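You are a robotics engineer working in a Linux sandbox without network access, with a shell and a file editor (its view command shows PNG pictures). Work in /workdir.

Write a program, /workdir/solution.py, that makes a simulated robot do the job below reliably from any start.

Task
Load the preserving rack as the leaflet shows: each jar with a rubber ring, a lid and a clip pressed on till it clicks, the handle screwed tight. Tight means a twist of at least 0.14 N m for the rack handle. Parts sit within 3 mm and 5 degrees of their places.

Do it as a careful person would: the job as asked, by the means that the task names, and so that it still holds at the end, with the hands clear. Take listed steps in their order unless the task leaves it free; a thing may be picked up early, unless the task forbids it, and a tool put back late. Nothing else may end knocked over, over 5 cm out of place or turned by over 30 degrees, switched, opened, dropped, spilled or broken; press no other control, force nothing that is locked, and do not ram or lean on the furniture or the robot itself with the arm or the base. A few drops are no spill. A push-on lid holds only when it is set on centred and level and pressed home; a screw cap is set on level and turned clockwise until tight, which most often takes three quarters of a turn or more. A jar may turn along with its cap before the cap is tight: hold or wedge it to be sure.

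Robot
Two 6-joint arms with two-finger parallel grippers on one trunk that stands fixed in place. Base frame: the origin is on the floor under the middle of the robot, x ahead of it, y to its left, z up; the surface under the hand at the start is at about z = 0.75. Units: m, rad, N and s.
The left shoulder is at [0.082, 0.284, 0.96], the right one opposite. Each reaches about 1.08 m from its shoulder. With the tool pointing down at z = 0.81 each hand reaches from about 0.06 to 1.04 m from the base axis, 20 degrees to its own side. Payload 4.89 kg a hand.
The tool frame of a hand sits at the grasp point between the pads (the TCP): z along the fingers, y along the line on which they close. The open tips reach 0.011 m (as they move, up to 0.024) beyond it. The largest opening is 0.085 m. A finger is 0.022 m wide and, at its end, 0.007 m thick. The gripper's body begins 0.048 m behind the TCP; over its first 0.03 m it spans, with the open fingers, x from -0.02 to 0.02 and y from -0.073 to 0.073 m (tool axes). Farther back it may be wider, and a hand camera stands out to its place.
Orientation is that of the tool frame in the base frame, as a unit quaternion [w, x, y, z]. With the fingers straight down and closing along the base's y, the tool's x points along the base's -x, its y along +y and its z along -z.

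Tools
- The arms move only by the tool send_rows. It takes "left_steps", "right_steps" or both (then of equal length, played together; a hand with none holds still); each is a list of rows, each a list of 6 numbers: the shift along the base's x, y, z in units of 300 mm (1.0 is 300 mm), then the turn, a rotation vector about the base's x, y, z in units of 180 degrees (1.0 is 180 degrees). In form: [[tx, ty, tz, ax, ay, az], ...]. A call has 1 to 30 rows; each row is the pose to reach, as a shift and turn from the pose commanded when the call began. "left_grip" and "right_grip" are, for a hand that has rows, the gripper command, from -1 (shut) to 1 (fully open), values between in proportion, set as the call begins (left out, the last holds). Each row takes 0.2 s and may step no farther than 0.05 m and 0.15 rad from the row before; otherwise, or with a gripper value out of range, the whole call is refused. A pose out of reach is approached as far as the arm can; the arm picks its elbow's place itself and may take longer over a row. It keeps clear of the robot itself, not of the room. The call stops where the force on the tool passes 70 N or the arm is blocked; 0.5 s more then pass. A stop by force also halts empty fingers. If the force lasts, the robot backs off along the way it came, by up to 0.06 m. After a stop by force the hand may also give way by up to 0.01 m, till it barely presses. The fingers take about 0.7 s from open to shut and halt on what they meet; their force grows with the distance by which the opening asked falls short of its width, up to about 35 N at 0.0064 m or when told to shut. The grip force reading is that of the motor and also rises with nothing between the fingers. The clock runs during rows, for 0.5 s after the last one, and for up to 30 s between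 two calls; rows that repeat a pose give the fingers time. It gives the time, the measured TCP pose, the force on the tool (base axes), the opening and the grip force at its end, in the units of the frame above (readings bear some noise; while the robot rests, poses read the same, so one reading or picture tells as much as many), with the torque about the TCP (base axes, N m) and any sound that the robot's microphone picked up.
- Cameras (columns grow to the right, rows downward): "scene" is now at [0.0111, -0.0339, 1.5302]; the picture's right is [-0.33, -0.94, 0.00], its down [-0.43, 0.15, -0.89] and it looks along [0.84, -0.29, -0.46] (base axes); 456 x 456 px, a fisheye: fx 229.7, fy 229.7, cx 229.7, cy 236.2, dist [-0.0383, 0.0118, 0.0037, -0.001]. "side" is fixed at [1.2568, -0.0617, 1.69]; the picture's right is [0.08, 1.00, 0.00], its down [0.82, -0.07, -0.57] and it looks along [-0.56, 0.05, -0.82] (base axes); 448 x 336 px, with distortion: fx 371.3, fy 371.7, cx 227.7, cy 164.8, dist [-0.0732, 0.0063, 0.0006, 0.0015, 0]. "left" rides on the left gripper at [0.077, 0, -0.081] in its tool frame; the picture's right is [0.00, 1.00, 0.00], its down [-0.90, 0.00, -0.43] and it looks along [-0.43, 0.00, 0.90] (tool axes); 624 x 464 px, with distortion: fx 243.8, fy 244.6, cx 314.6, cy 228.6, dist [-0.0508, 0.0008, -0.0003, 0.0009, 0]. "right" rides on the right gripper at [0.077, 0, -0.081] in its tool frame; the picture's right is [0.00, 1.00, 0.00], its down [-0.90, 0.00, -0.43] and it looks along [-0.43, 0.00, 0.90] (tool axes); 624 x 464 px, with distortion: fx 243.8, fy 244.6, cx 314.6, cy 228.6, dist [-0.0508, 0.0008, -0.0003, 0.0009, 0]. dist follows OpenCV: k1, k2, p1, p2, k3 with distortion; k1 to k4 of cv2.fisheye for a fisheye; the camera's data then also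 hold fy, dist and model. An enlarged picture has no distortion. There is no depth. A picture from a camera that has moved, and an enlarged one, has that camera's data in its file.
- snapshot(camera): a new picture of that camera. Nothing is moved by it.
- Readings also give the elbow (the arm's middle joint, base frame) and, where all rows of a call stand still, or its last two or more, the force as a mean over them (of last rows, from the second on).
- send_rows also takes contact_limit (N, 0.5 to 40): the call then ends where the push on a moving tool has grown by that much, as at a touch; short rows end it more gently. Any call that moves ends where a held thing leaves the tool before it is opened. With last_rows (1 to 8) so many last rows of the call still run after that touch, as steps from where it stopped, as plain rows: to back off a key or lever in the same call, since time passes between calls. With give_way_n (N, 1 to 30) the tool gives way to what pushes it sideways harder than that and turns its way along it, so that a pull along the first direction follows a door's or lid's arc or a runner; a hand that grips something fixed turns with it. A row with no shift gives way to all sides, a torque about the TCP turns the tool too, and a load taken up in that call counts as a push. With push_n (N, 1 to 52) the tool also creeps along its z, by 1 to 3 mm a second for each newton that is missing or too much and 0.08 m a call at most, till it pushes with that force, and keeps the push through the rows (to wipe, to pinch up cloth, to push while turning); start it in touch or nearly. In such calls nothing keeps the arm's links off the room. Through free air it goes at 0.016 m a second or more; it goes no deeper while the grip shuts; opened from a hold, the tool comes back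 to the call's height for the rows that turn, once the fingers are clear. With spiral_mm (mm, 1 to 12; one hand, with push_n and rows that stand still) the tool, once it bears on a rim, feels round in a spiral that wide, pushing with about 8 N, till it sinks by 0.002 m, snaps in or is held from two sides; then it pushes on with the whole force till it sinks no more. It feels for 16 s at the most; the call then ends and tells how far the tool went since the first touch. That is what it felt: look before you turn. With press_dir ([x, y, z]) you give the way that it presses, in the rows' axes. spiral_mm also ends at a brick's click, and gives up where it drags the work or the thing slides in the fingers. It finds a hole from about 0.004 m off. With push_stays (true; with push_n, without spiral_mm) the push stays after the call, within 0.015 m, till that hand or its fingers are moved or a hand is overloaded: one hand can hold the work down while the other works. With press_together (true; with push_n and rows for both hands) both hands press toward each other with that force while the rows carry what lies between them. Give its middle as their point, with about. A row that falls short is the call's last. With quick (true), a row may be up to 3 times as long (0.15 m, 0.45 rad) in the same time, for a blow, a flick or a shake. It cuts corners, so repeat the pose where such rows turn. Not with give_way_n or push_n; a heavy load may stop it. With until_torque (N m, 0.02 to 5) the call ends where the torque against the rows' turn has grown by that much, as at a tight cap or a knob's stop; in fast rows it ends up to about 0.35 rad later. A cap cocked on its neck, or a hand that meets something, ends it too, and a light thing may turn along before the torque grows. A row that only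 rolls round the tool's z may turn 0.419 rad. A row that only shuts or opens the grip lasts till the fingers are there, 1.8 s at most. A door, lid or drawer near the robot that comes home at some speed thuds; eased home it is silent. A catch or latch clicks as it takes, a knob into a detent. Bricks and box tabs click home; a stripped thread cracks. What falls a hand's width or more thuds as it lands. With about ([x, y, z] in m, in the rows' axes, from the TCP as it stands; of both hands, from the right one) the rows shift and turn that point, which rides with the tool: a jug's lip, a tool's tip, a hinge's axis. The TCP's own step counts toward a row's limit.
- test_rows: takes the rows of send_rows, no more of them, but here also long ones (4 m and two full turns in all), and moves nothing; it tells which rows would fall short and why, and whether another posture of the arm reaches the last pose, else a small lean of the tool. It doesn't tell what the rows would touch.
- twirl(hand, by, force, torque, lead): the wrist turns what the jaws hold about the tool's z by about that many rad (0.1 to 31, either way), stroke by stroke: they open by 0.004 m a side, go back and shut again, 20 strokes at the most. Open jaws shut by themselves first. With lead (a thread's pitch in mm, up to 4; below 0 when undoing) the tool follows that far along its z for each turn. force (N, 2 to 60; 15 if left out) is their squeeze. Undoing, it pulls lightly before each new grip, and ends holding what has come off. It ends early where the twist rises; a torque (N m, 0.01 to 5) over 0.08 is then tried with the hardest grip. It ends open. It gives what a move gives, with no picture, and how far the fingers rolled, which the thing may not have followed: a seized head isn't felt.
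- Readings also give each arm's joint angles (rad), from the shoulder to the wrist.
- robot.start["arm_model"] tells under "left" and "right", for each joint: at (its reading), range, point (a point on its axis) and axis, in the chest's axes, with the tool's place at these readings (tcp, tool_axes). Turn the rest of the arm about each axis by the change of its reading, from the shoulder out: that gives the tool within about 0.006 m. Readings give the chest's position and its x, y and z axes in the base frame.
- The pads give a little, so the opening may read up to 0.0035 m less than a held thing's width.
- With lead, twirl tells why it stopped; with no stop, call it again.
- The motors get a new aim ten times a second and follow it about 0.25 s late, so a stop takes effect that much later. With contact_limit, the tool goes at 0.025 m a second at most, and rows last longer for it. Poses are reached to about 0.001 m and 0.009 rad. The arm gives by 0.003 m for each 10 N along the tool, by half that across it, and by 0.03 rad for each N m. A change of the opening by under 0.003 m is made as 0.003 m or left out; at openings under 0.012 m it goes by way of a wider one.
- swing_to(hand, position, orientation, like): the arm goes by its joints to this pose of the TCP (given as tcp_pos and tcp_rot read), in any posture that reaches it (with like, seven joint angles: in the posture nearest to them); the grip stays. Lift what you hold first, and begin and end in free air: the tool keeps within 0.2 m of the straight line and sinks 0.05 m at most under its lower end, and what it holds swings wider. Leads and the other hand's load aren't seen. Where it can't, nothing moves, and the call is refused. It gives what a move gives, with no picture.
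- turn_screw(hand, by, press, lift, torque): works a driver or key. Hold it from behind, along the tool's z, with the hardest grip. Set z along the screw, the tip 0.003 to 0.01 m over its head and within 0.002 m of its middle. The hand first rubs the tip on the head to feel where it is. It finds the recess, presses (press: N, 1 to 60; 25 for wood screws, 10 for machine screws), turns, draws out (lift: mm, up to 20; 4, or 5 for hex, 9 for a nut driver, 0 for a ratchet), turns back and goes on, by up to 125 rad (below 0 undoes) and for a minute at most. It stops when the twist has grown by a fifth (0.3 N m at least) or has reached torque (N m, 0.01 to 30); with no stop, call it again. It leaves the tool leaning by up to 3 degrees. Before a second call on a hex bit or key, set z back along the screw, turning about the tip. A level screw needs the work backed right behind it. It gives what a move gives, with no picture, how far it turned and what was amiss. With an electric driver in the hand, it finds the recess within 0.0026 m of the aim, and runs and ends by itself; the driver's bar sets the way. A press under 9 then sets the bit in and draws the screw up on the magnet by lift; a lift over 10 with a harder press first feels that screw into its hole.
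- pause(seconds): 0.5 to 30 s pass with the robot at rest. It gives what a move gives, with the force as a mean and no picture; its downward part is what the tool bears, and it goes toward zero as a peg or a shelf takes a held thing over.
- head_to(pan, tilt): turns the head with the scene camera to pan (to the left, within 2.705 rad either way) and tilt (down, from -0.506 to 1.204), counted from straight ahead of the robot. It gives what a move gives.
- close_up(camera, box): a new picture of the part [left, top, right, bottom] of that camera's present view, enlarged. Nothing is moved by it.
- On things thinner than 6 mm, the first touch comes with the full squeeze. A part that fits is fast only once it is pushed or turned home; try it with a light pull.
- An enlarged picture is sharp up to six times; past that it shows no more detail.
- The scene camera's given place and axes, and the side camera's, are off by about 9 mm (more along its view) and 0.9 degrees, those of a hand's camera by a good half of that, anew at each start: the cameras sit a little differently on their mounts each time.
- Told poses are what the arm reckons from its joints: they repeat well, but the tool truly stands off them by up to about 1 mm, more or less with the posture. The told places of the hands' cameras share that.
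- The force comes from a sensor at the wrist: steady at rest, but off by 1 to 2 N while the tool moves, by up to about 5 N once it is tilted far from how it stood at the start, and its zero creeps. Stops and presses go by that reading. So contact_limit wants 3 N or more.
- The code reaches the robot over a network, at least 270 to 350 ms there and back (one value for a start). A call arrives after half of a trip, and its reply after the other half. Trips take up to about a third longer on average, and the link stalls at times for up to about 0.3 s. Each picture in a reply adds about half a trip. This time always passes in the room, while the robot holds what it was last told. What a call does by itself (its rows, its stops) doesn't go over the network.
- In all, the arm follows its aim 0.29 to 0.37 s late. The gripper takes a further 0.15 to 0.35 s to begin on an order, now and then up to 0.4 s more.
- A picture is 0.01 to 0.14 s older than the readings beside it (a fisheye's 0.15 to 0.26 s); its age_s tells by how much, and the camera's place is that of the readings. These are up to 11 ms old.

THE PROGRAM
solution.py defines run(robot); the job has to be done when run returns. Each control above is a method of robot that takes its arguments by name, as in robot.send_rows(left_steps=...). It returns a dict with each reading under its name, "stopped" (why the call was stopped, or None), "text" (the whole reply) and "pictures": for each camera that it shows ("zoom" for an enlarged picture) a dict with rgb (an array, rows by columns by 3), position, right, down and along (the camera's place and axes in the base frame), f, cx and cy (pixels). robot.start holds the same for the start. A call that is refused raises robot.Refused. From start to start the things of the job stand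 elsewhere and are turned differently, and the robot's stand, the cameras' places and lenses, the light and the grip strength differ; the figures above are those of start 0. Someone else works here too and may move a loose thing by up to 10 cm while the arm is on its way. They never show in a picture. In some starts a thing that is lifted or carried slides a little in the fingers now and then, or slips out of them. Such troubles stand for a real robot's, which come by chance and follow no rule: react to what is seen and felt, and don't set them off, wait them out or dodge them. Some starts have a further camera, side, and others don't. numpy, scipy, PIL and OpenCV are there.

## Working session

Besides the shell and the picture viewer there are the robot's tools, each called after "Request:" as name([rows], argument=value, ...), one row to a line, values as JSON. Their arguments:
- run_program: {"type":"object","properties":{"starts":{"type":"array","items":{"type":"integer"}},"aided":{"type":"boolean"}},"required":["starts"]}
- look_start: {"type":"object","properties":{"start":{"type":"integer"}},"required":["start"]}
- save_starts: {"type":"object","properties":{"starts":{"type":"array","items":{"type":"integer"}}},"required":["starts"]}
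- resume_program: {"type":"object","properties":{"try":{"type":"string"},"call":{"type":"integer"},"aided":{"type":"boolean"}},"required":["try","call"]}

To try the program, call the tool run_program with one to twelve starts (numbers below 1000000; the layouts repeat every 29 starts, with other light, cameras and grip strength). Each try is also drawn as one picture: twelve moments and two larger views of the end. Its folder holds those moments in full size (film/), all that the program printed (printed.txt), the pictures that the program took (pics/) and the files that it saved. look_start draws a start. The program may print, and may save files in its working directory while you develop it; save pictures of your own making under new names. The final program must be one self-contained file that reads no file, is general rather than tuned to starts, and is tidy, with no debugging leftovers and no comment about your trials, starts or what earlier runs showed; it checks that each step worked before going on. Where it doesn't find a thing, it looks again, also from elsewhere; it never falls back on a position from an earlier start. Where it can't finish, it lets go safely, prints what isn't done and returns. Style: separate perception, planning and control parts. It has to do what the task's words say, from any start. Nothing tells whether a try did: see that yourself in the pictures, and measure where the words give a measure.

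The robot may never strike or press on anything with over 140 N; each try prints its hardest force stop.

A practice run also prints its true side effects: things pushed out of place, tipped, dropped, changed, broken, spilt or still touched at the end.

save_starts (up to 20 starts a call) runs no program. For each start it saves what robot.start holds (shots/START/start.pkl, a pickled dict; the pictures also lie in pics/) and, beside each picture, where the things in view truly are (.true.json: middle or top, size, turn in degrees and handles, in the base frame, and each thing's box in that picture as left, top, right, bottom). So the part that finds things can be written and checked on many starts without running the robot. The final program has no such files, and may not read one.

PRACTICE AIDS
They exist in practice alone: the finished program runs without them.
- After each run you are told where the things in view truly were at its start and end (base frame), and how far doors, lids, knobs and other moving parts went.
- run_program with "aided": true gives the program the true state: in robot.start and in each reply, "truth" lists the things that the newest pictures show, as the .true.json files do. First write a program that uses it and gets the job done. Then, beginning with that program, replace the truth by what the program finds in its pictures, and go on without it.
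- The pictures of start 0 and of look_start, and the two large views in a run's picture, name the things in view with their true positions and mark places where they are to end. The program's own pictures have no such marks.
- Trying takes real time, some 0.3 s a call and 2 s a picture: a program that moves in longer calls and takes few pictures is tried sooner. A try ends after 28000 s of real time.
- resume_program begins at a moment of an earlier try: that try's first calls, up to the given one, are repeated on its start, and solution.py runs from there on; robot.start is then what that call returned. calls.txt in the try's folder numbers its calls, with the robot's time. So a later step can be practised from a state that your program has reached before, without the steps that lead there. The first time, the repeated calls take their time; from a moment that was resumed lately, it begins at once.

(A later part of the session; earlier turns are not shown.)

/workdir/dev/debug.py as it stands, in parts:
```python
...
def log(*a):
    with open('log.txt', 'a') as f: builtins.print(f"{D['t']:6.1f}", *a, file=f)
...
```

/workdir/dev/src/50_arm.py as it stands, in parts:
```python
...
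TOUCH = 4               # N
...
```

View /workdir/dev/a.png

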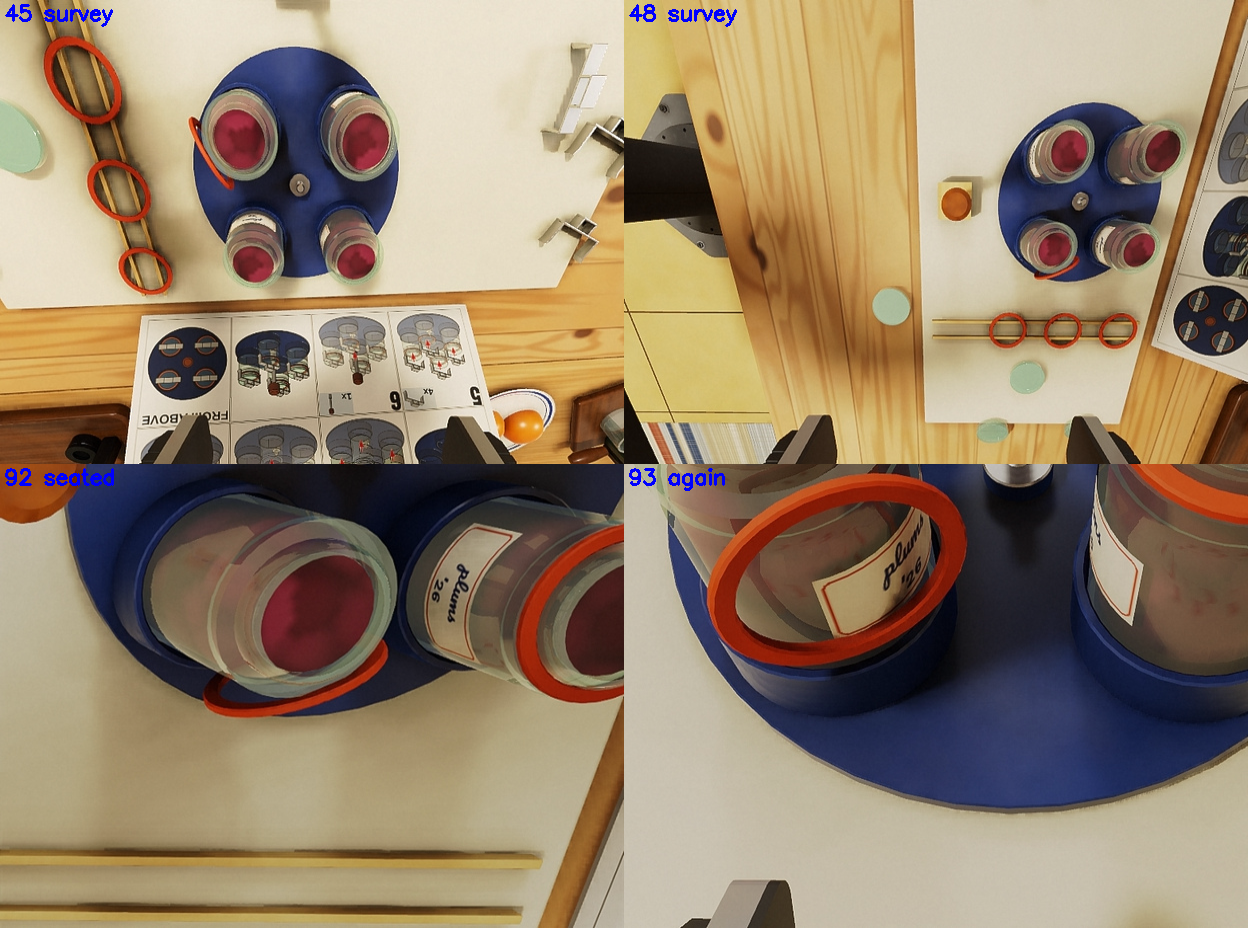

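Request:
run_program(starts=[29,30,31,35,36,37,38,39,40,41,42,43], aided=true)

```text
start 29: the program ran to its end; ended at 1314 s after 507 calls; force stops 0; side effects: none; picture: runs/016_start29/film.png
truly, at the start (base frame, m): plum jar middle [0.642, 0.131, 0.804], turned 134.0 degrees; rubber ring middle [0.675, -0.2, 0.77], turned -90.0 degrees; glass lid middle [0.567, -0.169, 0.756], turned -153.0 degrees; plum jar middle [0.755, 0.135, 0.804], turned -90.0 degrees; rubber ring middle [0.755, -0.2, 0.77], turned -90.0 degrees; glass lid middle [0.806, -0.328, 0.768], turned -172.0 degrees; plum jar middle [0.835, 0.135, 0.804], turned -90.0 degrees; rubber ring middle [0.835, -0.2, 0.77], turned -90.0 degrees; glass lid middle [0.938, -0.381, 0.765], turned 76.0 degrees; plum jar middle [0.934, 0.138, 0.804], turned -76.0 degrees; rubber ring middle [0.915, -0.2, 0.77], turned -90.0 degrees; glass lid middle [0.915, -0.285, 0.768], turned -90.0 degrees; spring clip middle [0.631, 0.24, 0.769], turned 107.0 degrees; spring clip middle [0.768, 0.312, 0.768], turned -70.0 degrees; spring clip middle [0.744, 0.202, 0.769], turned 175.0 degrees; spring clip middle [0.93, 0.261, 0.769], turned -22.0 degrees
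truly, at the end (base frame, m): plum jar middle [0.877, 0.016, 0.809], turned 133.0 degrees; rubber ring middle [0.878, 0.017, 0.843], turned -91.0 degrees; glass lid middle [0.877, 0.016, 0.851], turned -141.0 degrees; plum jar middle [0.877, -0.076, 0.809], turned -89.0 degrees; rubber ring middle [0.877, -0.077, 0.843], turned -88.0 degrees; glass lid middle [0.785, 0.015, 0.851], turned -173.0 degrees; plum jar middle [0.785, 0.016, 0.809], turned -91.0 degrees; rubber ring middle [0.785, 0.015, 0.843], turned -90.0 degrees; glass lid middle [0.785, -0.076, 0.851], turned 109.0 degrees; plum jar middle [0.785, -0.076, 0.809], turned -78.0 degrees; rubber ring middle [0.785, -0.076, 0.843], turned -86.0 degrees; glass lid middle [0.877, -0.076, 0.851], turned -90.0 degrees; spring clip middle [0.785, -0.076, 0.853], turned -91.0 degrees; spring clip middle [0.877, 0.016, 0.853], turned -90.0 degrees; spring clip middle [0.877, -0.076, 0.853], turned 91.0 degrees; spring clip middle [0.785, 0.016, 0.853], turned -90.0 degrees
lid 1: the lid can't be put there as it is held
lid 1: the lid can't be put there as it is held
clip 1: the clip slipped out of the fingers
clip 1: the clip slipped out of the fingers
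The rack is loaded.
missing [] cpu 142 wall 1949 pics 133 calls 507

start 30: the program ran to its end; ended at 649 s after 309 calls; force stops 0; side effects: none; picture: runs/016_start30/film.png
truly, at the start (base frame, m): plum jar middle [0.566, 0.205, 0.776], turned 90.0 degrees; rubber ring middle [0.675, -0.25, 0.77], turned -90.0 degrees; glass lid middle [0.669, -0.388, 0.768], turned 47.0 degrees; plum jar middle [0.755, 0.085, 0.804], turned -90.0 degrees; rubber ring middle [0.755, -0.25, 0.77], turned -90.0 degrees; glass lid middle [0.855, -0.405, 0.768], turned 90.0 degrees; plum jar middle [0.835, 0.085, 0.804], turned -90.0 degrees; rubber ring middle [0.835, -0.25, 0.77], turned -90.0 degrees; glass lid middle [0.835, -0.335, 0.768], turned -90.0 degrees; plum jar middle [0.915, 0.085, 0.804], turned -90.0 degrees; rubber ring middle [0.915, -0.25, 0.77], turned -90.0 degrees; glass lid middle [0.925, -0.394, 0.768], turned -97.0 degrees; spring clip middle [0.617, -0.007, 0.764], turned -143.0 degrees; spring clip middle [0.85, 0.221, 0.769], turned -154.0 degrees; spring clip middle [0.939, 0.145, 0.769], turned 14.0 degrees; spring clip middle [0.932, 0.209, 0.769], turned 78.0 degrees
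truly, at the end (base frame, m): plum jar middle [0.784, -0.126, 0.809], turned 37.0 degrees; rubber ring middle [0.877, -0.036, 0.843], turned -90.0 degrees; glass lid middle [0.669, -0.388, 0.768], turned 47.0 degrees; plum jar middle [0.877, -0.035, 0.809], turned -90.0 degrees; rubber ring middle [0.838, -0.035, 0.792], turned 60.0 degrees; glass lid middle [0.855, -0.405, 0.768], turned 90.0 degrees; plum jar middle [0.876, -0.126, 0.809], turned -91.0 degrees; rubber ring middle [0.831, -0.038, 0.807], turned -99.0 degrees; glass lid middle [0.835, -0.335, 0.768], turned -90.0 degrees; plum jar middle [0.785, -0.034, 0.809], turned -90.0 degrees; rubber ring middle [0.876, -0.127, 0.843], turned -88.0 degrees; glass lid middle [0.925, -0.394, 0.768], turned -97.0 degrees; spring clip middle [0.617, -0.007, 0.764], turned -142.0 degrees; spring clip middle [0.85, 0.221, 0.769], turned -154.0 degrees; spring clip middle [0.939, 0.145, 0.769], turned 14.0 degrees; spring clip middle [0.932, 0.209, 0.769], turned 78.0 degrees
jar 4: the jar slipped out of the fingers
ring 3: the ring slipped out of the fingers
ring 3: the ring can't be put there as it is held
ring 3: it does not sit well
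ring 3: the ring is no longer where it was
ring 3: no ring is in sight and within reach
ring 3: no ring is in sight and within reach
ring 3: no ring is in sight and within reach
ring 3: the fingers did not get hold of the ring
ring 4: the ring is no longer where it was
ABORT
missing ['ring 3', 'ring 4', 'lid 1', 'lid 2', 'lid 3', 'lid 4', 'clip 1', 'clip 2', 'clip 3', 'clip 4', 'handle'] cpu 89 wall 903 pics 127 calls 309

start 31: the program ran to its end; ended at 454 s after 227 calls; force stops 0; side effects: none; picture: runs/016_start31/film.png
truly, at the start (base frame, m): plum jar middle [0.674, -0.215, 0.804], turned -178.0 degrees; rubber ring middle [0.675, -0.3, 0.77], turned -90.0 degrees; glass lid middle [0.536, -0.154, 0.756], turned -9.0 degrees; plum jar middle [0.753, 0.085, 0.804], turned 18.0 degrees; rubber ring middle [0.755, -0.3, 0.77], turned -90.0 degrees; glass lid middle [0.755, -0.385, 0.768], turned -90.0 degrees; plum jar middle [0.835, 0.035, 0.804], turned -90.0 degrees; rubber ring middle [0.835, -0.3, 0.77], turned -90.0 degrees; glass lid middle [0.794, -0.465, 0.768], turned 102.0 degrees; plum jar middle [0.915, 0.035, 0.804], turned -90.0 degrees; rubber ring middle [0.915, -0.3, 0.77], turned -90.0 degrees; glass lid middle [0.95, -0.414, 0.768], turned 173.0 degrees; spring clip middle [0.616, -0.02, 0.765], turned 74.0 degrees; spring clip middle [0.883, 0.215, 0.767], turned 160.0 degrees; spring clip middle [0.797, 0.209, 0.767], turned 106.0 degrees; spring clip middle [0.921, 0.117, 0.769], turned -33.0 degrees
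truly, at the end (base frame, m): plum jar middle [0.876, -0.085, 0.809], turned -177.0 degrees; rubber ring middle [0.833, -0.177, 0.79], turned -59.0 degrees; glass lid middle [0.536, -0.154, 0.756], turned -9.0 degrees; plum jar middle [0.876, -0.177, 0.809], turned 19.0 degrees; rubber ring middle [0.876, -0.085, 0.843], turned -105.0 degrees; glass lid middle [0.755, -0.385, 0.768], turned -90.0 degrees; plum jar middle [0.784, -0.085, 0.809], turned -89.0 degrees; rubber ring middle [0.877, -0.176, 0.843], turned -90.0 degrees; glass lid middle [0.794, -0.465, 0.768], turned 102.0 degrees; plum jar middle [0.785, -0.177, 0.809], turned -132.0 degrees; rubber ring middle [0.849, -0.082, 0.823], turned -89.0 degrees; glass lid middle [0.95, -0.414, 0.768], turned 173.0 degrees; spring clip middle [0.615, -0.02, 0.765], turned 74.0 degrees; spring clip middle [0.883, 0.215, 0.767], turned 160.0 degrees; spring clip middle [0.797, 0.21, 0.767], turned 107.0 degrees; spring clip middle [0.921, 0.117, 0.769], turned -33.0 degrees
ring 1: the ring slipped out of the fingers
ring 1: the ring slipped out of the fingers
ring 1: it does not sit well
ring 1: the fingers did not get hold of the ring
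ring 1: the ring is no longer where it was
ring 1: the fingers did not get hold of the ring
ring 1: the ring is no longer where it was
ring 3: the ring is no longer where it was
ring 3: no ring is in sight and within reach
ring 3: no ring is in sight and within reach
ABORT
missing ['ring 3', 'ring 4', 'lid 1', 'lid 2', 'lid 3', 'lid 4', 'clip 1', 'clip 2', 'clip 3', 'clip 4', 'handle'] cpu 64 wall 703 pics 94 calls 227

start 35: the program ran to its end; ended at 1011 s after 425 calls; force stops 0; side effects: none; picture: runs/016_start35/film.png
truly, at the start (base frame, m): plum jar middle [0.587, -0.103, 0.792], turned -24.0 degrees; rubber ring middle [0.675, -0.35, 0.77], turned -90.0 degrees; glass lid middle [0.73, -0.508, 0.768], turned 167.0 degrees; plum jar middle [0.755, -0.015, 0.804], turned -90.0 degrees; rubber ring middle [0.755, -0.35, 0.77], turned -90.0 degrees; glass lid middle [0.755, -0.435, 0.768], turned -90.0 degrees; plum jar middle [0.86, -0.003, 0.804], turned -25.0 degrees; rubber ring middle [0.835, -0.35, 0.77], turned -90.0 degrees; glass lid middle [0.835, -0.435, 0.768], turned -90.0 degrees; plum jar middle [0.943, 0.007, 0.804], turned 175.0 degrees; rubber ring middle [0.915, -0.35, 0.77], turned -90.0 degrees; glass lid middle [0.886, -0.512, 0.768], turned 34.0 degrees; spring clip middle [0.619, 0.099, 0.766], turned 133.0 degrees; spring clip middle [0.904, 0.158, 0.768], turned -96.0 degrees; spring clip middle [0.804, 0.081, 0.769], turned -129.0 degrees; spring clip middle [0.845, 0.14, 0.769], turned 166.0 degrees
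truly, at the end (base frame, m): plum jar middle [0.877, -0.134, 0.809], turned -26.0 degrees; rubber ring middle [0.784, -0.224, 0.848], turned -97.0 degrees; glass lid middle [0.785, -0.133, 0.851], turned 169.0 degrees; plum jar middle [0.876, -0.226, 0.809], turned -92.0 degrees; rubber ring middle [0.876, -0.134, 0.843], turned -90.0 degrees; glass lid middle [0.755, -0.435, 0.768], turned -90.0 degrees; plum jar middle [0.785, -0.133, 0.809], turned -27.0 degrees; rubber ring middle [0.786, -0.133, 0.843], turned -89.0 degrees; glass lid middle [0.876, -0.226, 0.851], turned -89.0 degrees; plum jar middle [0.784, -0.227, 0.809], turned 176.0 degrees; rubber ring middle [0.877, -0.226, 0.843], turned -88.0 degrees; glass lid middle [0.877, -0.133, 0.851], turned 36.0 degrees; spring clip middle [0.877, -0.134, 0.853], turned 89.0 degrees; spring clip middle [0.903, 0.161, 0.767], turned -99.0 degrees; spring clip middle [0.876, -0.226, 0.853], turned -90.0 degrees; spring clip middle [0.785, -0.133, 0.853], turned 91.0 degrees
ring 4: it does not sit well
ring 4: no ring is in sight and within reach
ring 4: no ring is in sight and within reach
ring 4: no ring is in sight and within reach
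ring 4: no ring is in sight and within reach
ring 4: no ring is in sight and within reach
ring 4: no ring is in sight and within reach
ring 4: no ring is in sight and within reach
Not done: ring 4, lid 4, clip 4
missing ['ring 4', 'lid 4', 'clip 4'] cpu 70 wall 1621 pics 111 calls 425

start 36: the program ran to its end; ended at 1261 s after 516 calls; force stops 0; side effects: none; picture: runs/016_start36/film.png
truly, at the start (base frame, m): plum jar middle [0.555, -0.036, 0.777], turned 96.0 degrees; rubber ring middle [0.675, -0.35, 0.77], turned -90.0 degrees; glass lid middle [0.554, -0.179, 0.756], turned -60.0 degrees; plum jar middle [0.755, -0.015, 0.804], turned -90.0 degrees; rubber ring middle [0.755, -0.35, 0.77], turned -90.0 degrees; glass lid middle [0.913, -0.517, 0.768], turned -93.0 degrees; plum jar middle [0.836, 0.012, 0.804], turned -52.0 degrees; rubber ring middle [0.835, -0.35, 0.77], turned -90.0 degrees; glass lid middle [0.808, -0.436, 0.768], turned -96.0 degrees; plum jar middle [0.927, 0.011, 0.804], turned -57.0 degrees; rubber ring middle [0.915, -0.35, 0.77], turned -90.0 degrees; glass lid middle [0.788, -0.523, 0.768], turned -85.0 degrees; spring clip middle [0.636, -0.09, 0.769], turned 123.0 degrees; spring clip middle [0.753, 0.133, 0.769], turned 172.0 degrees; spring clip middle [0.852, 0.111, 0.769], turned 3.0 degrees; spring clip middle [0.954, 0.129, 0.769], turned -37.0 degrees
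truly, at the end (base frame, m): plum jar middle [0.785, -0.226, 0.809], turned 158.0 degrees; rubber ring middle [0.786, -0.226, 0.843], turned -91.0 degrees; glass lid middle [0.878, -0.135, 0.851], turned -55.0 degrees; plum jar middle [0.877, -0.135, 0.809], turned -90.0 degrees; rubber ring middle [0.877, -0.136, 0.843], turned -90.0 degrees; glass lid middle [0.877, -0.227, 0.851], turned -92.0 degrees; plum jar middle [0.877, -0.227, 0.809], turned -52.0 degrees; rubber ring middle [0.784, -0.135, 0.843], turned -89.0 degrees; glass lid middle [0.785, -0.135, 0.851], turned -96.0 degrees; plum jar middle [0.785, -0.134, 0.809], turned -42.0 degrees; rubber ring middle [0.878, -0.227, 0.843], turned -90.0 degrees; glass lid middle [0.786, -0.226, 0.851], turned -62.0 degrees; spring clip middle [0.785, -0.134, 0.853], turned 91.0 degrees; spring clip middle [0.877, -0.227, 0.853], turned 91.0 degrees; spring clip middle [0.877, -0.135, 0.853], turned -91.0 degrees; spring clip middle [0.785, -0.226, 0.853], turned -90.0 degrees
clip 4: the clip slipped out of the fingers
clip 4: the clip slipped out of the fingers
The rack is loaded.
missing [] cpu 106 wall 2017 pics 112 calls 516

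start 37: the program ran to its end; ended at 1759 s after 713 calls; force stops 0; side effects: none; picture: runs/016_start37/film.png
truly, at the start (base frame, m): plum jar middle [0.549, 0.138, 0.777], turned 83.0 degrees; rubber ring middle [0.675, -0.3, 0.77], turned -90.0 degrees; glass lid middle [0.677, -0.429, 0.768], turned 79.0 degrees; plum jar middle [0.755, 0.035, 0.804], turned -90.0 degrees; rubber ring middle [0.755, -0.3, 0.77], turned -90.0 degrees; glass lid middle [0.76, -0.447, 0.768], turned 109.0 degrees; plum jar middle [0.835, 0.035, 0.804], turned -90.0 degrees; rubber ring middle [0.835, -0.3, 0.77], turned -90.0 degrees; glass lid middle [0.847, -0.422, 0.768], turned -171.0 degrees; plum jar middle [0.915, 0.035, 0.804], turned -90.0 degrees; rubber ring middle [0.915, -0.3, 0.77], turned -90.0 degrees; glass lid middle [0.954, -0.447, 0.768], turned -92.0 degrees; spring clip middle [0.579, 0.049, 0.757], turned -42.0 degrees; spring clip middle [0.855, 0.199, 0.769], turned -85.0 degrees; spring clip middle [0.748, 0.185, 0.769], turned -12.0 degrees; spring clip middle [0.961, 0.118, 0.768], turned -25.0 degrees
truly, at the end (base frame, m): plum jar middle [0.786, -0.176, 0.809], turned 99.0 degrees; rubber ring middle [0.786, -0.176, 0.843], turned -89.0 degrees; glass lid middle [0.785, -0.176, 0.851], turned 76.0 degrees; plum jar middle [0.877, -0.083, 0.809], turned -90.0 degrees; rubber ring middle [0.877, -0.084, 0.843], turned -106.0 degrees; glass lid middle [0.879, -0.176, 0.851], turned 110.0 degrees; plum jar middle [0.878, -0.176, 0.809], turned -165.0 degrees; rubber ring middle [0.785, -0.085, 0.843], turned -85.0 degrees; glass lid middle [0.785, -0.084, 0.851], turned -171.0 degrees; plum jar middle [0.785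, -0.084, 0.809], turned -86.0 degrees; rubber ring middle [0.878, -0.176, 0.843], turned -88.0 degrees; glass lid middle [0.878, -0.084, 0.851], turned -95.0 degrees; spring clip middle [0.878, -0.176, 0.853], turned -89.0 degrees; spring clip middle [0.785, -0.084, 0.853], turned -90.0 degrees; spring clip middle [0.877, -0.083, 0.853], turned -90.0 degrees; spring clip middle [0.786, -0.176, 0.853], turned -90.0 degrees
jar 4: the jar does not go down
ring 1: the fingers did not get hold of the ring
clip 1: the clip is no longer where it was
clip 4: the clip is no longer where it was
handle: the handle does not go down
The rack is loaded.
missing [] cpu 199 wall 3001 pics 143 calls 713

start 38: the program ran to its end; ended at 1599 s after 638 calls; force stops 0; side effects: none; picture: runs/016_start38/film.png
truly, at the start (base frame, m): plum jar middle [0.546, -0.238, 0.777], turned 81.0 degrees; rubber ring middle [0.675, -0.35, 0.77], turned -90.0 degrees; glass lid middle [0.726, -0.524, 0.767], turned 111.0 degrees; plum jar middle [0.755, -0.015, 0.804], turned -90.0 degrees; rubber ring middle [0.755, -0.35, 0.77], turned -90.0 degrees; glass lid middle [0.755, -0.435, 0.768], turned -90.0 degrees; plum jar middle [0.835, -0.015, 0.804], turned -90.0 degrees; rubber ring middle [0.835, -0.35, 0.77], turned -90.0 degrees; glass lid middle [0.832, -0.513, 0.768], turned -94.0 degrees; plum jar middle [0.935, -0.006, 0.804], turned 20.0 degrees; rubber ring middle [0.915, -0.35, 0.77], turned -90.0 degrees; glass lid middle [0.926, -0.533, 0.765], turned 180.0 degrees; spring clip middle [0.646, -0.085, 0.769], turned 161.0 degrees; spring clip middle [0.864, 0.133, 0.769], turned 175.0 degrees; spring clip middle [0.957, 0.123, 0.769], turned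 -133.0 degrees; spring clip middle [0.758, 0.156, 0.769], turned 171.0 degrees
truly, at the end (base frame, m): plum jar middle [0.785, -0.226, 0.809], turned 105.0 degrees; rubber ring middle [0.784, -0.226, 0.843], turned -91.0 degrees; glass lid middle [0.785, -0.226, 0.851], turned 142.0 degrees; plum jar middle [0.878, -0.135, 0.809], turned -88.0 degrees; rubber ring middle [0.878, -0.136, 0.843], turned -90.0 degrees; glass lid middle [0.878, -0.135, 0.851], turned -93.0 degrees; plum jar middle [0.878, -0.226, 0.809], turned -90.0 degrees; rubber ring middle [0.785, -0.135, 0.843], turned -90.0 degrees; glass lid middle [0.878, -0.225, 0.851], turned -92.0 degrees; plum jar middle [0.786, -0.134, 0.809], turned 20.0 degrees; rubber ring middle [0.878, -0.227, 0.843], turned -90.0 degrees; glass lid middle [0.786, -0.135, 0.851], turned -150.0 degrees; spring clip middle [0.878, -0.226, 0.853], turned 91.0 degrees; spring clip middle [0.786, -0.134, 0.853], turned 91.0 degrees; spring clip middle [0.785, -0.226, 0.853], turned 90.0 degrees; spring clip middle [0.878, -0.135, 0.853], turned 90.0 degrees
handle: it did not get tight
handle: the handle is no longer where it was
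The rack is loaded.
missing [] cpu 143 wall 2605 pics 136 calls 638

start 39: the program ran to its end; ended at 577 s after 281 calls; force stops 0; side effects: none; picture: runs/016_start39/film.png
truly, at the start (base frame, m): plum jar middle [0.583, -0.095, 0.792], turned 28.0 degrees; rubber ring middle [0.675, -0.25, 0.77], turned -90.0 degrees; glass lid middle [0.552, -0.19, 0.756], turned -121.0 degrees; plum jar middle [0.755, 0.085, 0.804], turned -90.0 degrees; rubber ring middle [0.755, -0.25, 0.77], turned -90.0 degrees; glass lid middle [0.799, -0.345, 0.768], turned -11.0 degrees; plum jar middle [0.835, 0.085, 0.804], turned -90.0 degrees; rubber ring middle [0.835, -0.25, 0.77], turned -90.0 degrees; glass lid middle [0.751, -0.43, 0.765], turned -170.0 degrees; plum jar middle [0.915, 0.085, 0.804], turned -90.0 degrees; rubber ring middle [0.915, -0.25, 0.77], turned -90.0 degrees; glass lid middle [0.938, -0.33, 0.768], turned 20.0 degrees; spring clip middle [0.645, 0.168, 0.769], turned -103.0 degrees; spring clip middle [0.893, 0.161, 0.769], turned 171.0 degrees; spring clip middle [0.758, 0.26, 0.769], turned -8.0 degrees; spring clip middle [0.965, 0.238, 0.767], turned 22.0 degrees
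truly, at the end (base frame, m): plum jar middle [0.527, -0.053, 0.789], turned -14.0 degrees; rubber ring middle [0.494, -0.135, 0.77], turned -104.0 degrees; glass lid middle [0.416, -0.154, 0.756], turned -63.0 degrees; plum jar middle [0.74, 0.027, 0.809], turned -101.0 degrees; rubber ring middle [0.572, -0.153, 0.77], turned -103.0 degrees; glass lid middle [0.593, -0.256, 0.768], turned -24.0 degrees; plum jar middle [0.72, -0.061, 0.809], turned -105.0 degrees; rubber ring middle [0.65, -0.172, 0.77], turned -104.0 degrees; glass lid middle [0.733, -0.424, 0.756], turned -144.0 degrees; plum jar middle [0.782, -0.126, 0.804], turned -118.0 degrees; rubber ring middle [0.728, -0.191, 0.77], turned -104.0 degrees; glass lid middle [0.732, -0.274, 0.768], turned 6.0 degrees; spring clip middle [0.562, 0.279, 0.769], turned -116.0 degrees; spring clip middle [0.802, 0.215, 0.769], turned 158.0 degrees; spring clip middle [0.694, 0.342, 0.769], turned -21.0 degrees; spring clip middle [0.976, 0.244, 0.757], turned 26.0 degrees
jar 4: the jar does not go down
jar 4: it does not sit well
jar 4: it does not sit well
jar 4: it does not sit well
jar 4: it does not sit well
jar 4: it does not sit well
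jar 4: it does not sit well
jar 4: it does not sit well
ring 1: the ring is no longer where it was
ring 1: the ring is no longer where it was
ABORT
missing ['jar 4', 'ring 1', 'ring 2', 'ring 3', 'ring 4', 'lid 1', 'lid 2', 'lid 3', 'lid 4', 'clip 1', 'clip 2', 'clip 3', 'clip 4', 'handle'] cpu 100 wall 918 pics 99 calls 281

start 40: the program ran to its end; ended at 553 s after 255 calls; force stops 0; side effects: bt ring3 on the floor; picture: runs/016_start40/film.png
truly, at the start (base frame, m): plum jar middle [0.627, -0.125, 0.792], turned -170.0 degrees; rubber ring middle [0.725, -0.25, 0.77], turned -90.0 degrees; glass lid middle [0.682, -0.332, 0.768], turned -128.0 degrees; plum jar middle [0.805, 0.085, 0.804], turned -90.0 degrees; rubber ring middle [0.805, -0.25, 0.77], turned -90.0 degrees; glass lid middle [0.927, -0.429, 0.766], turned -86.0 degrees; plum jar middle [0.885, 0.085, 0.804], turned -90.0 degrees; rubber ring middle [0.885, -0.25, 0.77], turned -90.0 degrees; glass lid middle [0.79, -0.429, 0.765], turned -49.0 degrees; plum jar middle [0.964, 0.132, 0.804], turned 75.0 degrees; rubber ring middle [0.965, -0.25, 0.77], turned -90.0 degrees; glass lid middle [0.944, -0.348, 0.768], turned -55.0 degrees; spring clip middle [0.671, -0.037, 0.765], turned -89.0 degrees; spring clip middle [0.862, 0.192, 0.769], turned 105.0 degrees; spring clip middle [1.015, 0.251, 0.768], turned 6.0 degrees; spring clip middle [0.797, 0.201, 0.769], turned -131.0 degrees
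truly, at the end (base frame, m): plum jar middle [0.926, -0.034, 0.809], turned 9.0 degrees; rubber ring middle [0.926, -0.034, 0.843], turned -149.0 degrees; glass lid middle [0.682, -0.332, 0.768], turned -128.0 degrees; plum jar middle [0.926, -0.126, 0.809], turned -91.0 degrees; rubber ring middle [0.925, -0.127, 0.843], turned -91.0 degrees; glass lid middle [0.927, -0.43, 0.765], turned -86.0 degrees; plum jar middle [0.835, -0.034, 0.809], turned -92.0 degrees; rubber ring middle [0.834, -0.034, 0.843], turned -78.0 degrees; glass lid middle [0.79, -0.43, 0.765], turned -49.0 degrees; plum jar middle [0.835, -0.126, 0.809], turned 73.0 degrees; rubber ring middle [0.129, -0.126, 0.06], turned 178.0 degrees; glass lid middle [0.944, -0.348, 0.768], turned -55.0 degrees; spring clip middle [0.671, -0.037, 0.765], turned -89.0 degrees; spring clip middle [0.862, 0.192, 0.769], turned 105.0 degrees; spring clip middle [1.015, 0.251, 0.767], turned 7.0 degrees; spring clip middle [0.797, 0.201, 0.769], turned -131.0 degrees
jar 4: the fingers met something on the way to the jar
jar 4: the jar is no longer where it was
ring 3: the fingers did not get hold of the ring
ring 4: the ring slipped out of the fingers
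ring 4: no ring is in sight and within reach
ring 4: no ring is in sight and within reach
ring 4: no ring is in sight and within reach
ring 4: no ring is in sight and within reach
ring 4: no ring is in sight and within reach
ring 4: no ring is in sight and within reach
ABORT
missing ['ring 4', 'lid 1', 'lid 2', 'lid 3', 'lid 4', 'clip 1', 'clip 2', 'clip 3', 'clip 4', 'handle'] cpu 74 wall 844 pics 100 calls 255

start 41: the program ran to its end; ended at 1268 s after 490 calls; force stops 0; side effects: none; picture: runs/016_start41/film.png
truly, at the start (base frame, m): plum jar middle [0.591, 0.076, 0.792], turned -176.0 degrees; rubber ring middle [0.675, -0.25, 0.77], turned -90.0 degrees; glass lid middle [0.535, -0.323, 0.756], turned -153.0 degrees; plum jar middle [0.755, 0.085, 0.804], turned -90.0 degrees; rubber ring middle [0.755, -0.25, 0.77], turned -90.0 degrees; glass lid middle [0.755, -0.335, 0.768], turned -90.0 degrees; plum jar middle [0.848, 0.07, 0.804], turned -107.0 degrees; rubber ring middle [0.835, -0.25, 0.77], turned -90.0 degrees; glass lid middle [0.847, -0.43, 0.765], turned 18.0 degrees; plum jar middle [0.931, 0.085, 0.804], turned -14.0 degrees; rubber ring middle [0.915, -0.25, 0.77], turned -90.0 degrees; glass lid middle [0.961, -0.408, 0.765], turned 160.0 degrees; spring clip middle [0.705, 0.205, 0.769], turned -19.0 degrees; spring clip middle [0.844, 0.199, 0.769], turned -174.0 degrees; spring clip middle [0.875, 0.256, 0.769], turned -44.0 degrees; spring clip middle [0.964, 0.227, 0.766], turned 41.0 degrees
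truly, at the end (base frame, m): plum jar middle [0.877, -0.034, 0.809], turned -176.0 degrees; rubber ring middle [0.877, -0.034, 0.843], turned -87.0 degrees; glass lid middle [0.878, -0.125, 0.851], turned -154.0 degrees; plum jar middle [0.877, -0.126, 0.809], turned -89.0 degrees; rubber ring middle [0.785, -0.126, 0.843], turned -91.0 degrees; glass lid middle [0.877, -0.034, 0.851], turned -91.0 degrees; plum jar middle [0.785, -0.033, 0.809], turned -106.0 degrees; rubber ring middle [0.785, -0.033, 0.843], turned -91.0 degrees; glass lid middle [0.785, -0.034, 0.851], turned 51.0 degrees; plum jar middle [0.785, -0.125, 0.809], turned -13.0 degrees; rubber ring middle [0.877, -0.125, 0.843], turned -96.0 degrees; glass lid middle [0.786, -0.125, 0.851], turned 177.0 degrees; spring clip middle [0.877, -0.034, 0.853], turned -90.0 degrees; spring clip middle [0.877, -0.126, 0.853], turned 91.0 degrees; spring clip middle [0.785, -0.125, 0.853], turned -90.0 degrees; spring clip middle [0.785, -0.033, 0.853], turned -90.0 degrees
The rack is loaded.
missing [] cpu 120 wall 1977 pics 118 calls 490

start 42: the program ran to its end; ended at 1153 s after 503 calls; force stops 0; side effects: none; picture: runs/016_start42/film.png
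truly, at the start (base frame, m): plum jar middle [0.581, -0.038, 0.792], turned -51.0 degrees; rubber ring middle [0.675, -0.25, 0.77], turned -90.0 degrees; glass lid middle [0.649, -0.323, 0.768], turned -163.0 degrees; plum jar middle [0.755, 0.085, 0.804], turned -90.0 degrees; rubber ring middle [0.755, -0.25, 0.77], turned -90.0 degrees; glass lid middle [0.793, -0.337, 0.768], turned 45.0 degrees; plum jar middle [0.835, 0.085, 0.804], turned -90.0 degrees; rubber ring middle [0.835, -0.25, 0.77], turned -90.0 degrees; glass lid middle [0.802, -0.426, 0.767], turned 162.0 degrees; plum jar middle [0.915, 0.085, 0.804], turned -90.0 degrees; rubber ring middle [0.915, -0.25, 0.77], turned -90.0 degrees; glass lid middle [0.918, -0.359, 0.768], turned 98.0 degrees; spring clip middle [0.591, -0.137, 0.757], turned -112.0 degrees; spring clip middle [0.926, 0.243, 0.769], turned 2.0 degrees; spring clip middle [0.786, 0.188, 0.769], turned 51.0 degrees; spring clip middle [0.845, 0.241, 0.769], turned -80.0 degrees
truly, at the end (base frame, m): plum jar middle [0.945, -0.047, 0.809], turned -43.0 degrees; rubber ring middle [0.944, -0.047, 0.843], turned 22.0 degrees; glass lid middle [0.944, -0.047, 0.851], turned -159.0 degrees; plum jar middle [0.957, -0.139, 0.809], turned -82.0 degrees; rubber ring middle [0.865, -0.151, 0.843], turned -79.0 degrees; glass lid middle [0.957, -0.139, 0.851], turned 52.0 degrees; plum jar middle [0.854, -0.059, 0.809], turned -82.0 degrees; rubber ring middle [0.956, -0.139, 0.843], turned -86.0 degrees; glass lid middle [0.866, -0.15, 0.851], turned -158.0 degrees; plum jar middle [0.866, -0.151, 0.809], turned -81.0 degrees; rubber ring middle [0.854, -0.06, 0.843], turned -83.0 degrees; glass lid middle [0.855, -0.059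, 0.851], turned 106.0 degrees; spring clip middle [0.945, -0.047, 0.853], turned 97.0 degrees; spring clip middle [0.54, -0.001, 0.77], turned -90.0 degrees; spring clip middle [0.854, -0.059, 0.853], turned -82.0 degrees; spring clip middle [0.957, -0.139, 0.853], turned -82.0 degrees
jar 2: the jar slipped out of the fingers
clip 1: the clip does not go down
clip 4: it did not click
lid 4: it is not to be seen in its place
lid 4: no lid is in sight and within reach
lid 4: the lid is no longer where it was
lid 4: the lid is no longer where it was
lid 4: no lid is in sight and within reach
lid 4: the lid is no longer where it was
lid 4: the lid is no longer where it was
ABORT
missing ['lid 4', 'clip 4', 'handle'] cpu 131 wall 1799 pics 145 calls 503

start 43: the program ran to its end; ended at 539 s after 266 calls; force stops 0; side effects: none; picture: runs/016_start43/film.png
truly, at the start (base frame, m): plum jar middle [0.596, 0.095, 0.792], turned 79.0 degrees; rubber ring middle [0.675, -0.25, 0.77], turned -90.0 degrees; glass lid middle [0.654, -0.341, 0.768], turned 24.0 degrees; plum jar middle [0.761, 0.065, 0.804], turned 17.0 degrees; rubber ring middle [0.755, -0.25, 0.77], turned -90.0 degrees; glass lid middle [0.76, -0.43, 0.765], turned 100.0 degrees; plum jar middle [0.835, 0.085, 0.804], turned -90.0 degrees; rubber ring middle [0.835, -0.25, 0.77], turned -90.0 degrees; glass lid middle [0.839, -0.428, 0.766], turned -70.0 degrees; plum jar middle [0.915, 0.085, 0.804], turned -90.0 degrees; rubber ring middle [0.915, -0.25, 0.77], turned -90.0 degrees; glass lid middle [0.915, -0.335, 0.768], turned -90.0 degrees; spring clip middle [0.613, 0.165, 0.763], turned -48.0 degrees; spring clip middle [0.868, 0.218, 0.769], turned 6.0 degrees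; spring clip middle [0.778, 0.208, 0.769], turned 83.0 degrees; spring clip middle [0.953, 0.158, 0.769], turned 179.0 degrees
truly, at the end (base frame, m): plum jar middle [0.876, -0.035, 0.809], turned 79.0 degrees; rubber ring middle [0.876, -0.035, 0.843], turned -89.0 degrees; glass lid middle [0.654, -0.341, 0.768], turned 24.0 degrees; plum jar middle [0.876, -0.126, 0.809], turned 15.0 degrees; rubber ring middle [0.837, -0.084, 0.768], turned 102.0 degrees; glass lid middle [0.76, -0.431, 0.765], turned 100.0 degrees; plum jar middle [0.785, -0.034, 0.809], turned -90.0 degrees; rubber ring middle [0.784, -0.034, 0.843], turned 153.0 degrees; glass lid middle [0.839, -0.429, 0.766], turned -70.0 degrees; plum jar middle [0.785, -0.126, 0.809], turned -89.0 degrees; rubber ring middle [0.876, -0.126, 0.843], turned -89.0 degrees; glass lid middle [0.915, -0.335, 0.768], turned -90.0 degrees; spring clip middle [0.613, 0.165, 0.763], turned -48.0 degrees; spring clip middle [0.868, 0.218, 0.769], turned 6.0 degrees; spring clip middle [0.778, 0.208, 0.769], turned 83.0 degrees; spring clip middle [0.953, 0.158, 0.769], turned 179.0 degrees
ring 3: the ring slipped out of the fingers
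ring 3: the ring slipped out of the fingers
ring 3: the ring slipped out of the fingers
ring 4: the fingers did not get hold of the ring
ring 4: the fingers did not get hold of the ring
ring 4: the fingers did not get hold of the ring
ring 4: the ring slipped out of the fingers
ring 4: no ring is in sight and within reach
ring 4: no ring is in sight and within reach
ring 4: no ring is in sight and within reach
ABORT
missing ['ring 4', 'lid 1', 'lid 2', 'lid 3', 'lid 4', 'clip 1', 'clip 2', 'clip 3', 'clip 4', 'handle'] cpu 66 wall 848 pics 98 calls 266
```

```bash
cd /workdir/runs; rm -rf 016*/pics; cat > /workdir/dev/lg.sh <<'E'
#!/bin/bash
# lg.sh RUN FROMPATTERN NLINES
sed -E 's/stopped in row ([0-9]+) \((left|right) hand\): the force on the tool changed by as much as was asked.*/TOUCH\1/; s/send_rows//; s/ +/ /g' /workdir/runs/$1/log.txt | sed -n "/$2/,\$p" | head -${3:-40} | cut -c1-${4:-150}
E
chmod +x /workdir/dev/lg.sh; /workdir/dev/lg.sh 016_start39 "MOVE jar 3" 60; echo; /workdir/dev/lg.sh 016_start42 "MOVE jar 2" 22
```

```text
 169.6 MOVE jar 3 #74 wall369 left grip 3 (914.0,84.3,829.7) t8 y180 to place c-0.2
 178.7 feel (914.0,84.3,829.7) t8 y180 short 0.5 0.7N off [-0.4 -0. ]
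 182.4 hold True 54.1
 187.6 held p38 True s0.56 d[-1. 0.3 1.2] r0.2 err[-0.6 -0.1 0.9] tt0
 187.6 mark p39 True d[-1.1 -0.2 0. ] r0.1 
 192.2 # 84 [783.6 -34.8 853.1] F [-0.8, 0.5, -3.0] w 0.0541 TOUCH5
 192.2 feel (783.2,-34.6,834.1) t8 y-180 short 19.0 1.4N off [ 0.4 -0.2]
 195.2 held p40 True s0.56 d[-0.1 -0.4 0.3] r0.4 err[-1. -0.1 1.4] tt0
 195.2 mark p41 True d[-0.1 -0.1 0. ] r0.0 
 200.9 # 90 [783.1 -34.2 835.5] F [-0.7, 0.0, -1.8] w 0.0541 TOUCH10
 200.9 feel (783.2,-34.4,833.8) t8 y180 short 1.7 1.1N off [-0.1 0.2]
 206.3 seated p42 s0.67 d[1.6 0.2 0. ] t0.0 err[ 0.2 -0.4 0. ] tt0
 216.6 survey p44 cpu5 ((-0.29, 0.08), True) 
 jar (583.6,-95.4,792.0) t0 s0.81
 225.4 again p45 True jar (583.6,-95.5,792.0) t0 s0.74 d[ 0.1 -0.1 0. ] r0.0 err[ 0.6 -0.5 0. ] tt0
 225.4 MOVE jar 4 #100 wall434 right grip 0 (583.6,-95.5,816.4) t0 y90 to place c-0.6
 233.9 feel (583.6,-95.5,816.4) t0 y90 short -0.2 0.6N off [ 0.6 -0. ]
 237.5 hold True 54.1
 242.2 held p46 True s0.74 d[0.9 0.5 1.4] r1.7 err[0.9 0.5 1.6] tt0
 242.2 mark p47 False d[0. 0. 0.] r0.0 
 246.5 # 110 [ 783.2 -126.8 854.3] F [0.6, 0.4, -2.5] w 0.0541 TOUCH4
 246.5 feel (783.1,-127.2,831.9) t0 y88 short 22.4 1.4N off [0.1 0.4]
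 249.2 held p48 True s0.74 d[0. 0.3 0.2] r0.8 err[0.7 0.8 1.1] tt0
 249.2 mark p49 False d[0. 0. 0.] r0.0 
 253.7 # 116 [ 783.3 -127.9 854.6] F [0.1, -0.4, -0.8] w 0.0541 TOUCH4
 253.7 feel (783.0,-127.5,831.8) t0 y87 short 22.8 1.6N off [ 0.3 -0.4]
 256.5 held p50 True s0.74 d[ 0.3 -0.6 -0. ] r0.3 err[1. 0.2 1.9] tt1
 256.5 mark p51 False d[0. 0. 0.] r0.0 
 260.9 # 122 [ 782.6 -127.1 854.2] F [-0.1, 0.2, -1.4] w 0.0541 TOUCH4
 260.9 feel (782.8,-127.0,831.8) t0 y87 short 22.4 1.3N off [-0.2 -0.1]
 262.2 !! jar 4: the jar does not go down
 265.7 held p52 True s0.74 d[-1.4 -0.8 -0.1] r3.2 err[ 0. -1.2 1.1] tt1
 267.9 held p53 False s0.74 d[0. 0. 0.] r0.0 err[-0.2 -0.3 0.6] tt2
 271.6 # 129 [538.9 1.2 853.7] F [-0.2, -1.5, -2.1] w 0.0541 TOUCH1
 271.6 feel (539.5,1.5,814.8) t3 y87 short 38.9 33.9N off [-0.6 -0.3]
 274.4 held p54 False s0.74 d[0. 0. 0.] r0.0 err[ 0.2 -0.4 0.6] tt3
 278.0 # 134 [539.3 1.4 853.8] F [0.3, -1.2, 0.3] w 0.0541 TOUCH1
 278.0 feel (539.5,1.5,814.8) t3 y87 short 39.0 26.3N off [-0.2 -0.1]
 280.7 held p55 False s0.74 d[0. 0. 0.] r0.0 err[-0. -0.3 0.9] tt3
 284.2 # 139 [539.8 0.6 853.4] F [-0.3, -0.8, -0.4] w 0.0541 TOUCH1
 284.2 feel (539.5,1.5,814.8) t3 y87 short 38.6 27.8N off [ 0.3 -0.9]
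 291.8 survey p57 cpu12 ((-1, 1), True) 
 jar (655.3,49.6,807.4) t1 s0.66
 306.6 again p58 True jar (652.1,49.4,811.0) t1 s0.68 d[-3.3 -0.2 3.6] r1.5 err[ 0.1 -0.6 2. ] tt0
 306.6 MOVE jar 4 #146 wall576 right grip 1 (652.4,49.4,835.5) t1 y180 to place c-0.5
 314.9 feel (652.4,49.4,835.5) t1 y180 short -0.1 0.4N off [0.8 0.7]
 318.8 hold True 52.8
 324.3 held p59 True s0.68 d[ 1. 0.4 -0.4] r1.0 err[ 0.8 -0.1 1.7] tt1
 324.3 mark p60 False d[0. 0. 0.] r0.0 
 330.4 feel (784.0,-126.8,833.8) t1 y-179 short -3.3 2.6N off [0.6 1. ]
 337.0 seated p61 s0.65 d[ 0.2 0.4 -3.7] t0.3 err[ 0.9 -0.4 1.3] tt0
 337.0 !! jar 4: it does not sit well
 340.1 again p62 True jar (784.6,-126.0,804.0) t0 s0.71 d[ 0.7 0.4 -1.3] r90.0 err[1.6 0. 0. ] tt0
 340.1 MOVE jar 4 #162 wall621 right grip 1 (784.6,-126.0,828.4) t0 y-150 to place c-50.3
 349.1 feel (784.6,-126.0,828.4) t0 y-150 short -0.4 0.5N off [ 0.7 -0.2]
 352.9 hold True 53.1
 356.1 held p63 True s0.71 d[-0.2 -1.1 1.7] r0.7 err[ 1.1 -0.4 2. ] tt0
 356.1 mark p64 False d[0. 0. 0.] r0.0 
 362.2 # 172 [ 784.4 -126.2 828.2] F [-0.3, -0.1, -1.5] w 0.0531 TOUCH11
 362.2 feel (784.5,-125.7,831.5) t0 y-151 short -3.3 1.3N off [-0.1 -0.5]

 134.2 MOVE jar 2 #55 wall336 right grip 1 (754.4,84.0,828.4) t0 y180 to place c-0.5
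 145.5 feel (754.4,84.0,828.4) t0 y180 short 0.5 0.7N off [0. 0.3]
 149.5 hold True 54.0
 151.5 # 63 [754. 84.4 864.4] F [-0.4, 0.5, 0.8] w 0.0428 stopped in row 4 (right hand): the held thing left the tool; the commanded pose is now the m
 151.5 !! jar 2: the jar slipped out of the fingers
 163.5 survey p37 cpu5 ((-1, 1), True) 
 jar (754.8,85.2,804.0) t0 s0.76
 180.3 again p38 True jar (753.9,83.9,804.0) t0 s0.63 d[-0.8 -1.3 0. ] r0.0 err[-1.1 -1.1 0. ] tt0
 180.3 MOVE jar 2 #71 wall384 right grip 0 (753.9,83.9,828.4) t0 y180 to place c-0.5
 187.8 feel (753.9,83.9,828.4) t0 y180 short 0.1 0.5N off [-0. -0.1]
 191.6 hold True 54.0
 197.1 held p39 True s0.63 d[ 0. -0.7 0.4] r0.7 err[-1.4 -0.6 0.5] tt0
 197.1 mark p40 True d[0.3 0.1 0. ] r0.1 
 203.2 # 81 [ 874.6 -125.9 833.9] F [0.4, 0.1, -1.0] w 0.054 TOUCH11
 203.2 feel (874.6,-126.3,833.3) t1 y-180 short 0.6 1.8N off [-0. 0.4]
 209.0 seated p41 s0.69 d[0.3 0.6 0. ] t0.0 err[-0.8 -1.3 0. ] tt0
 219.8 again p42 True jar (835.7,85.1,804.0) t0 s0.62 d[1.7 0.4 0. ] r0.0 err[0.7 0.1 0. ] tt0
 219.8 MOVE jar 3 #88 wall427 left grip 1 (835.7,85.1,828.4) t0 y180 to place c-0.5
 228.0 feel (835.7,85.1,828.4) t0 y180 short 0.7 0.5N off [-0.1 -0.5]
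 232.0 hold True 54.0
 236.2 held p43 True s0.62 d[-1.2 0.2 1.7] r0.8 err[-0.7 0.4 1.8] tt0
 236.2 mark p44 True d[1.3 0.6 0. ] r0.3 
```

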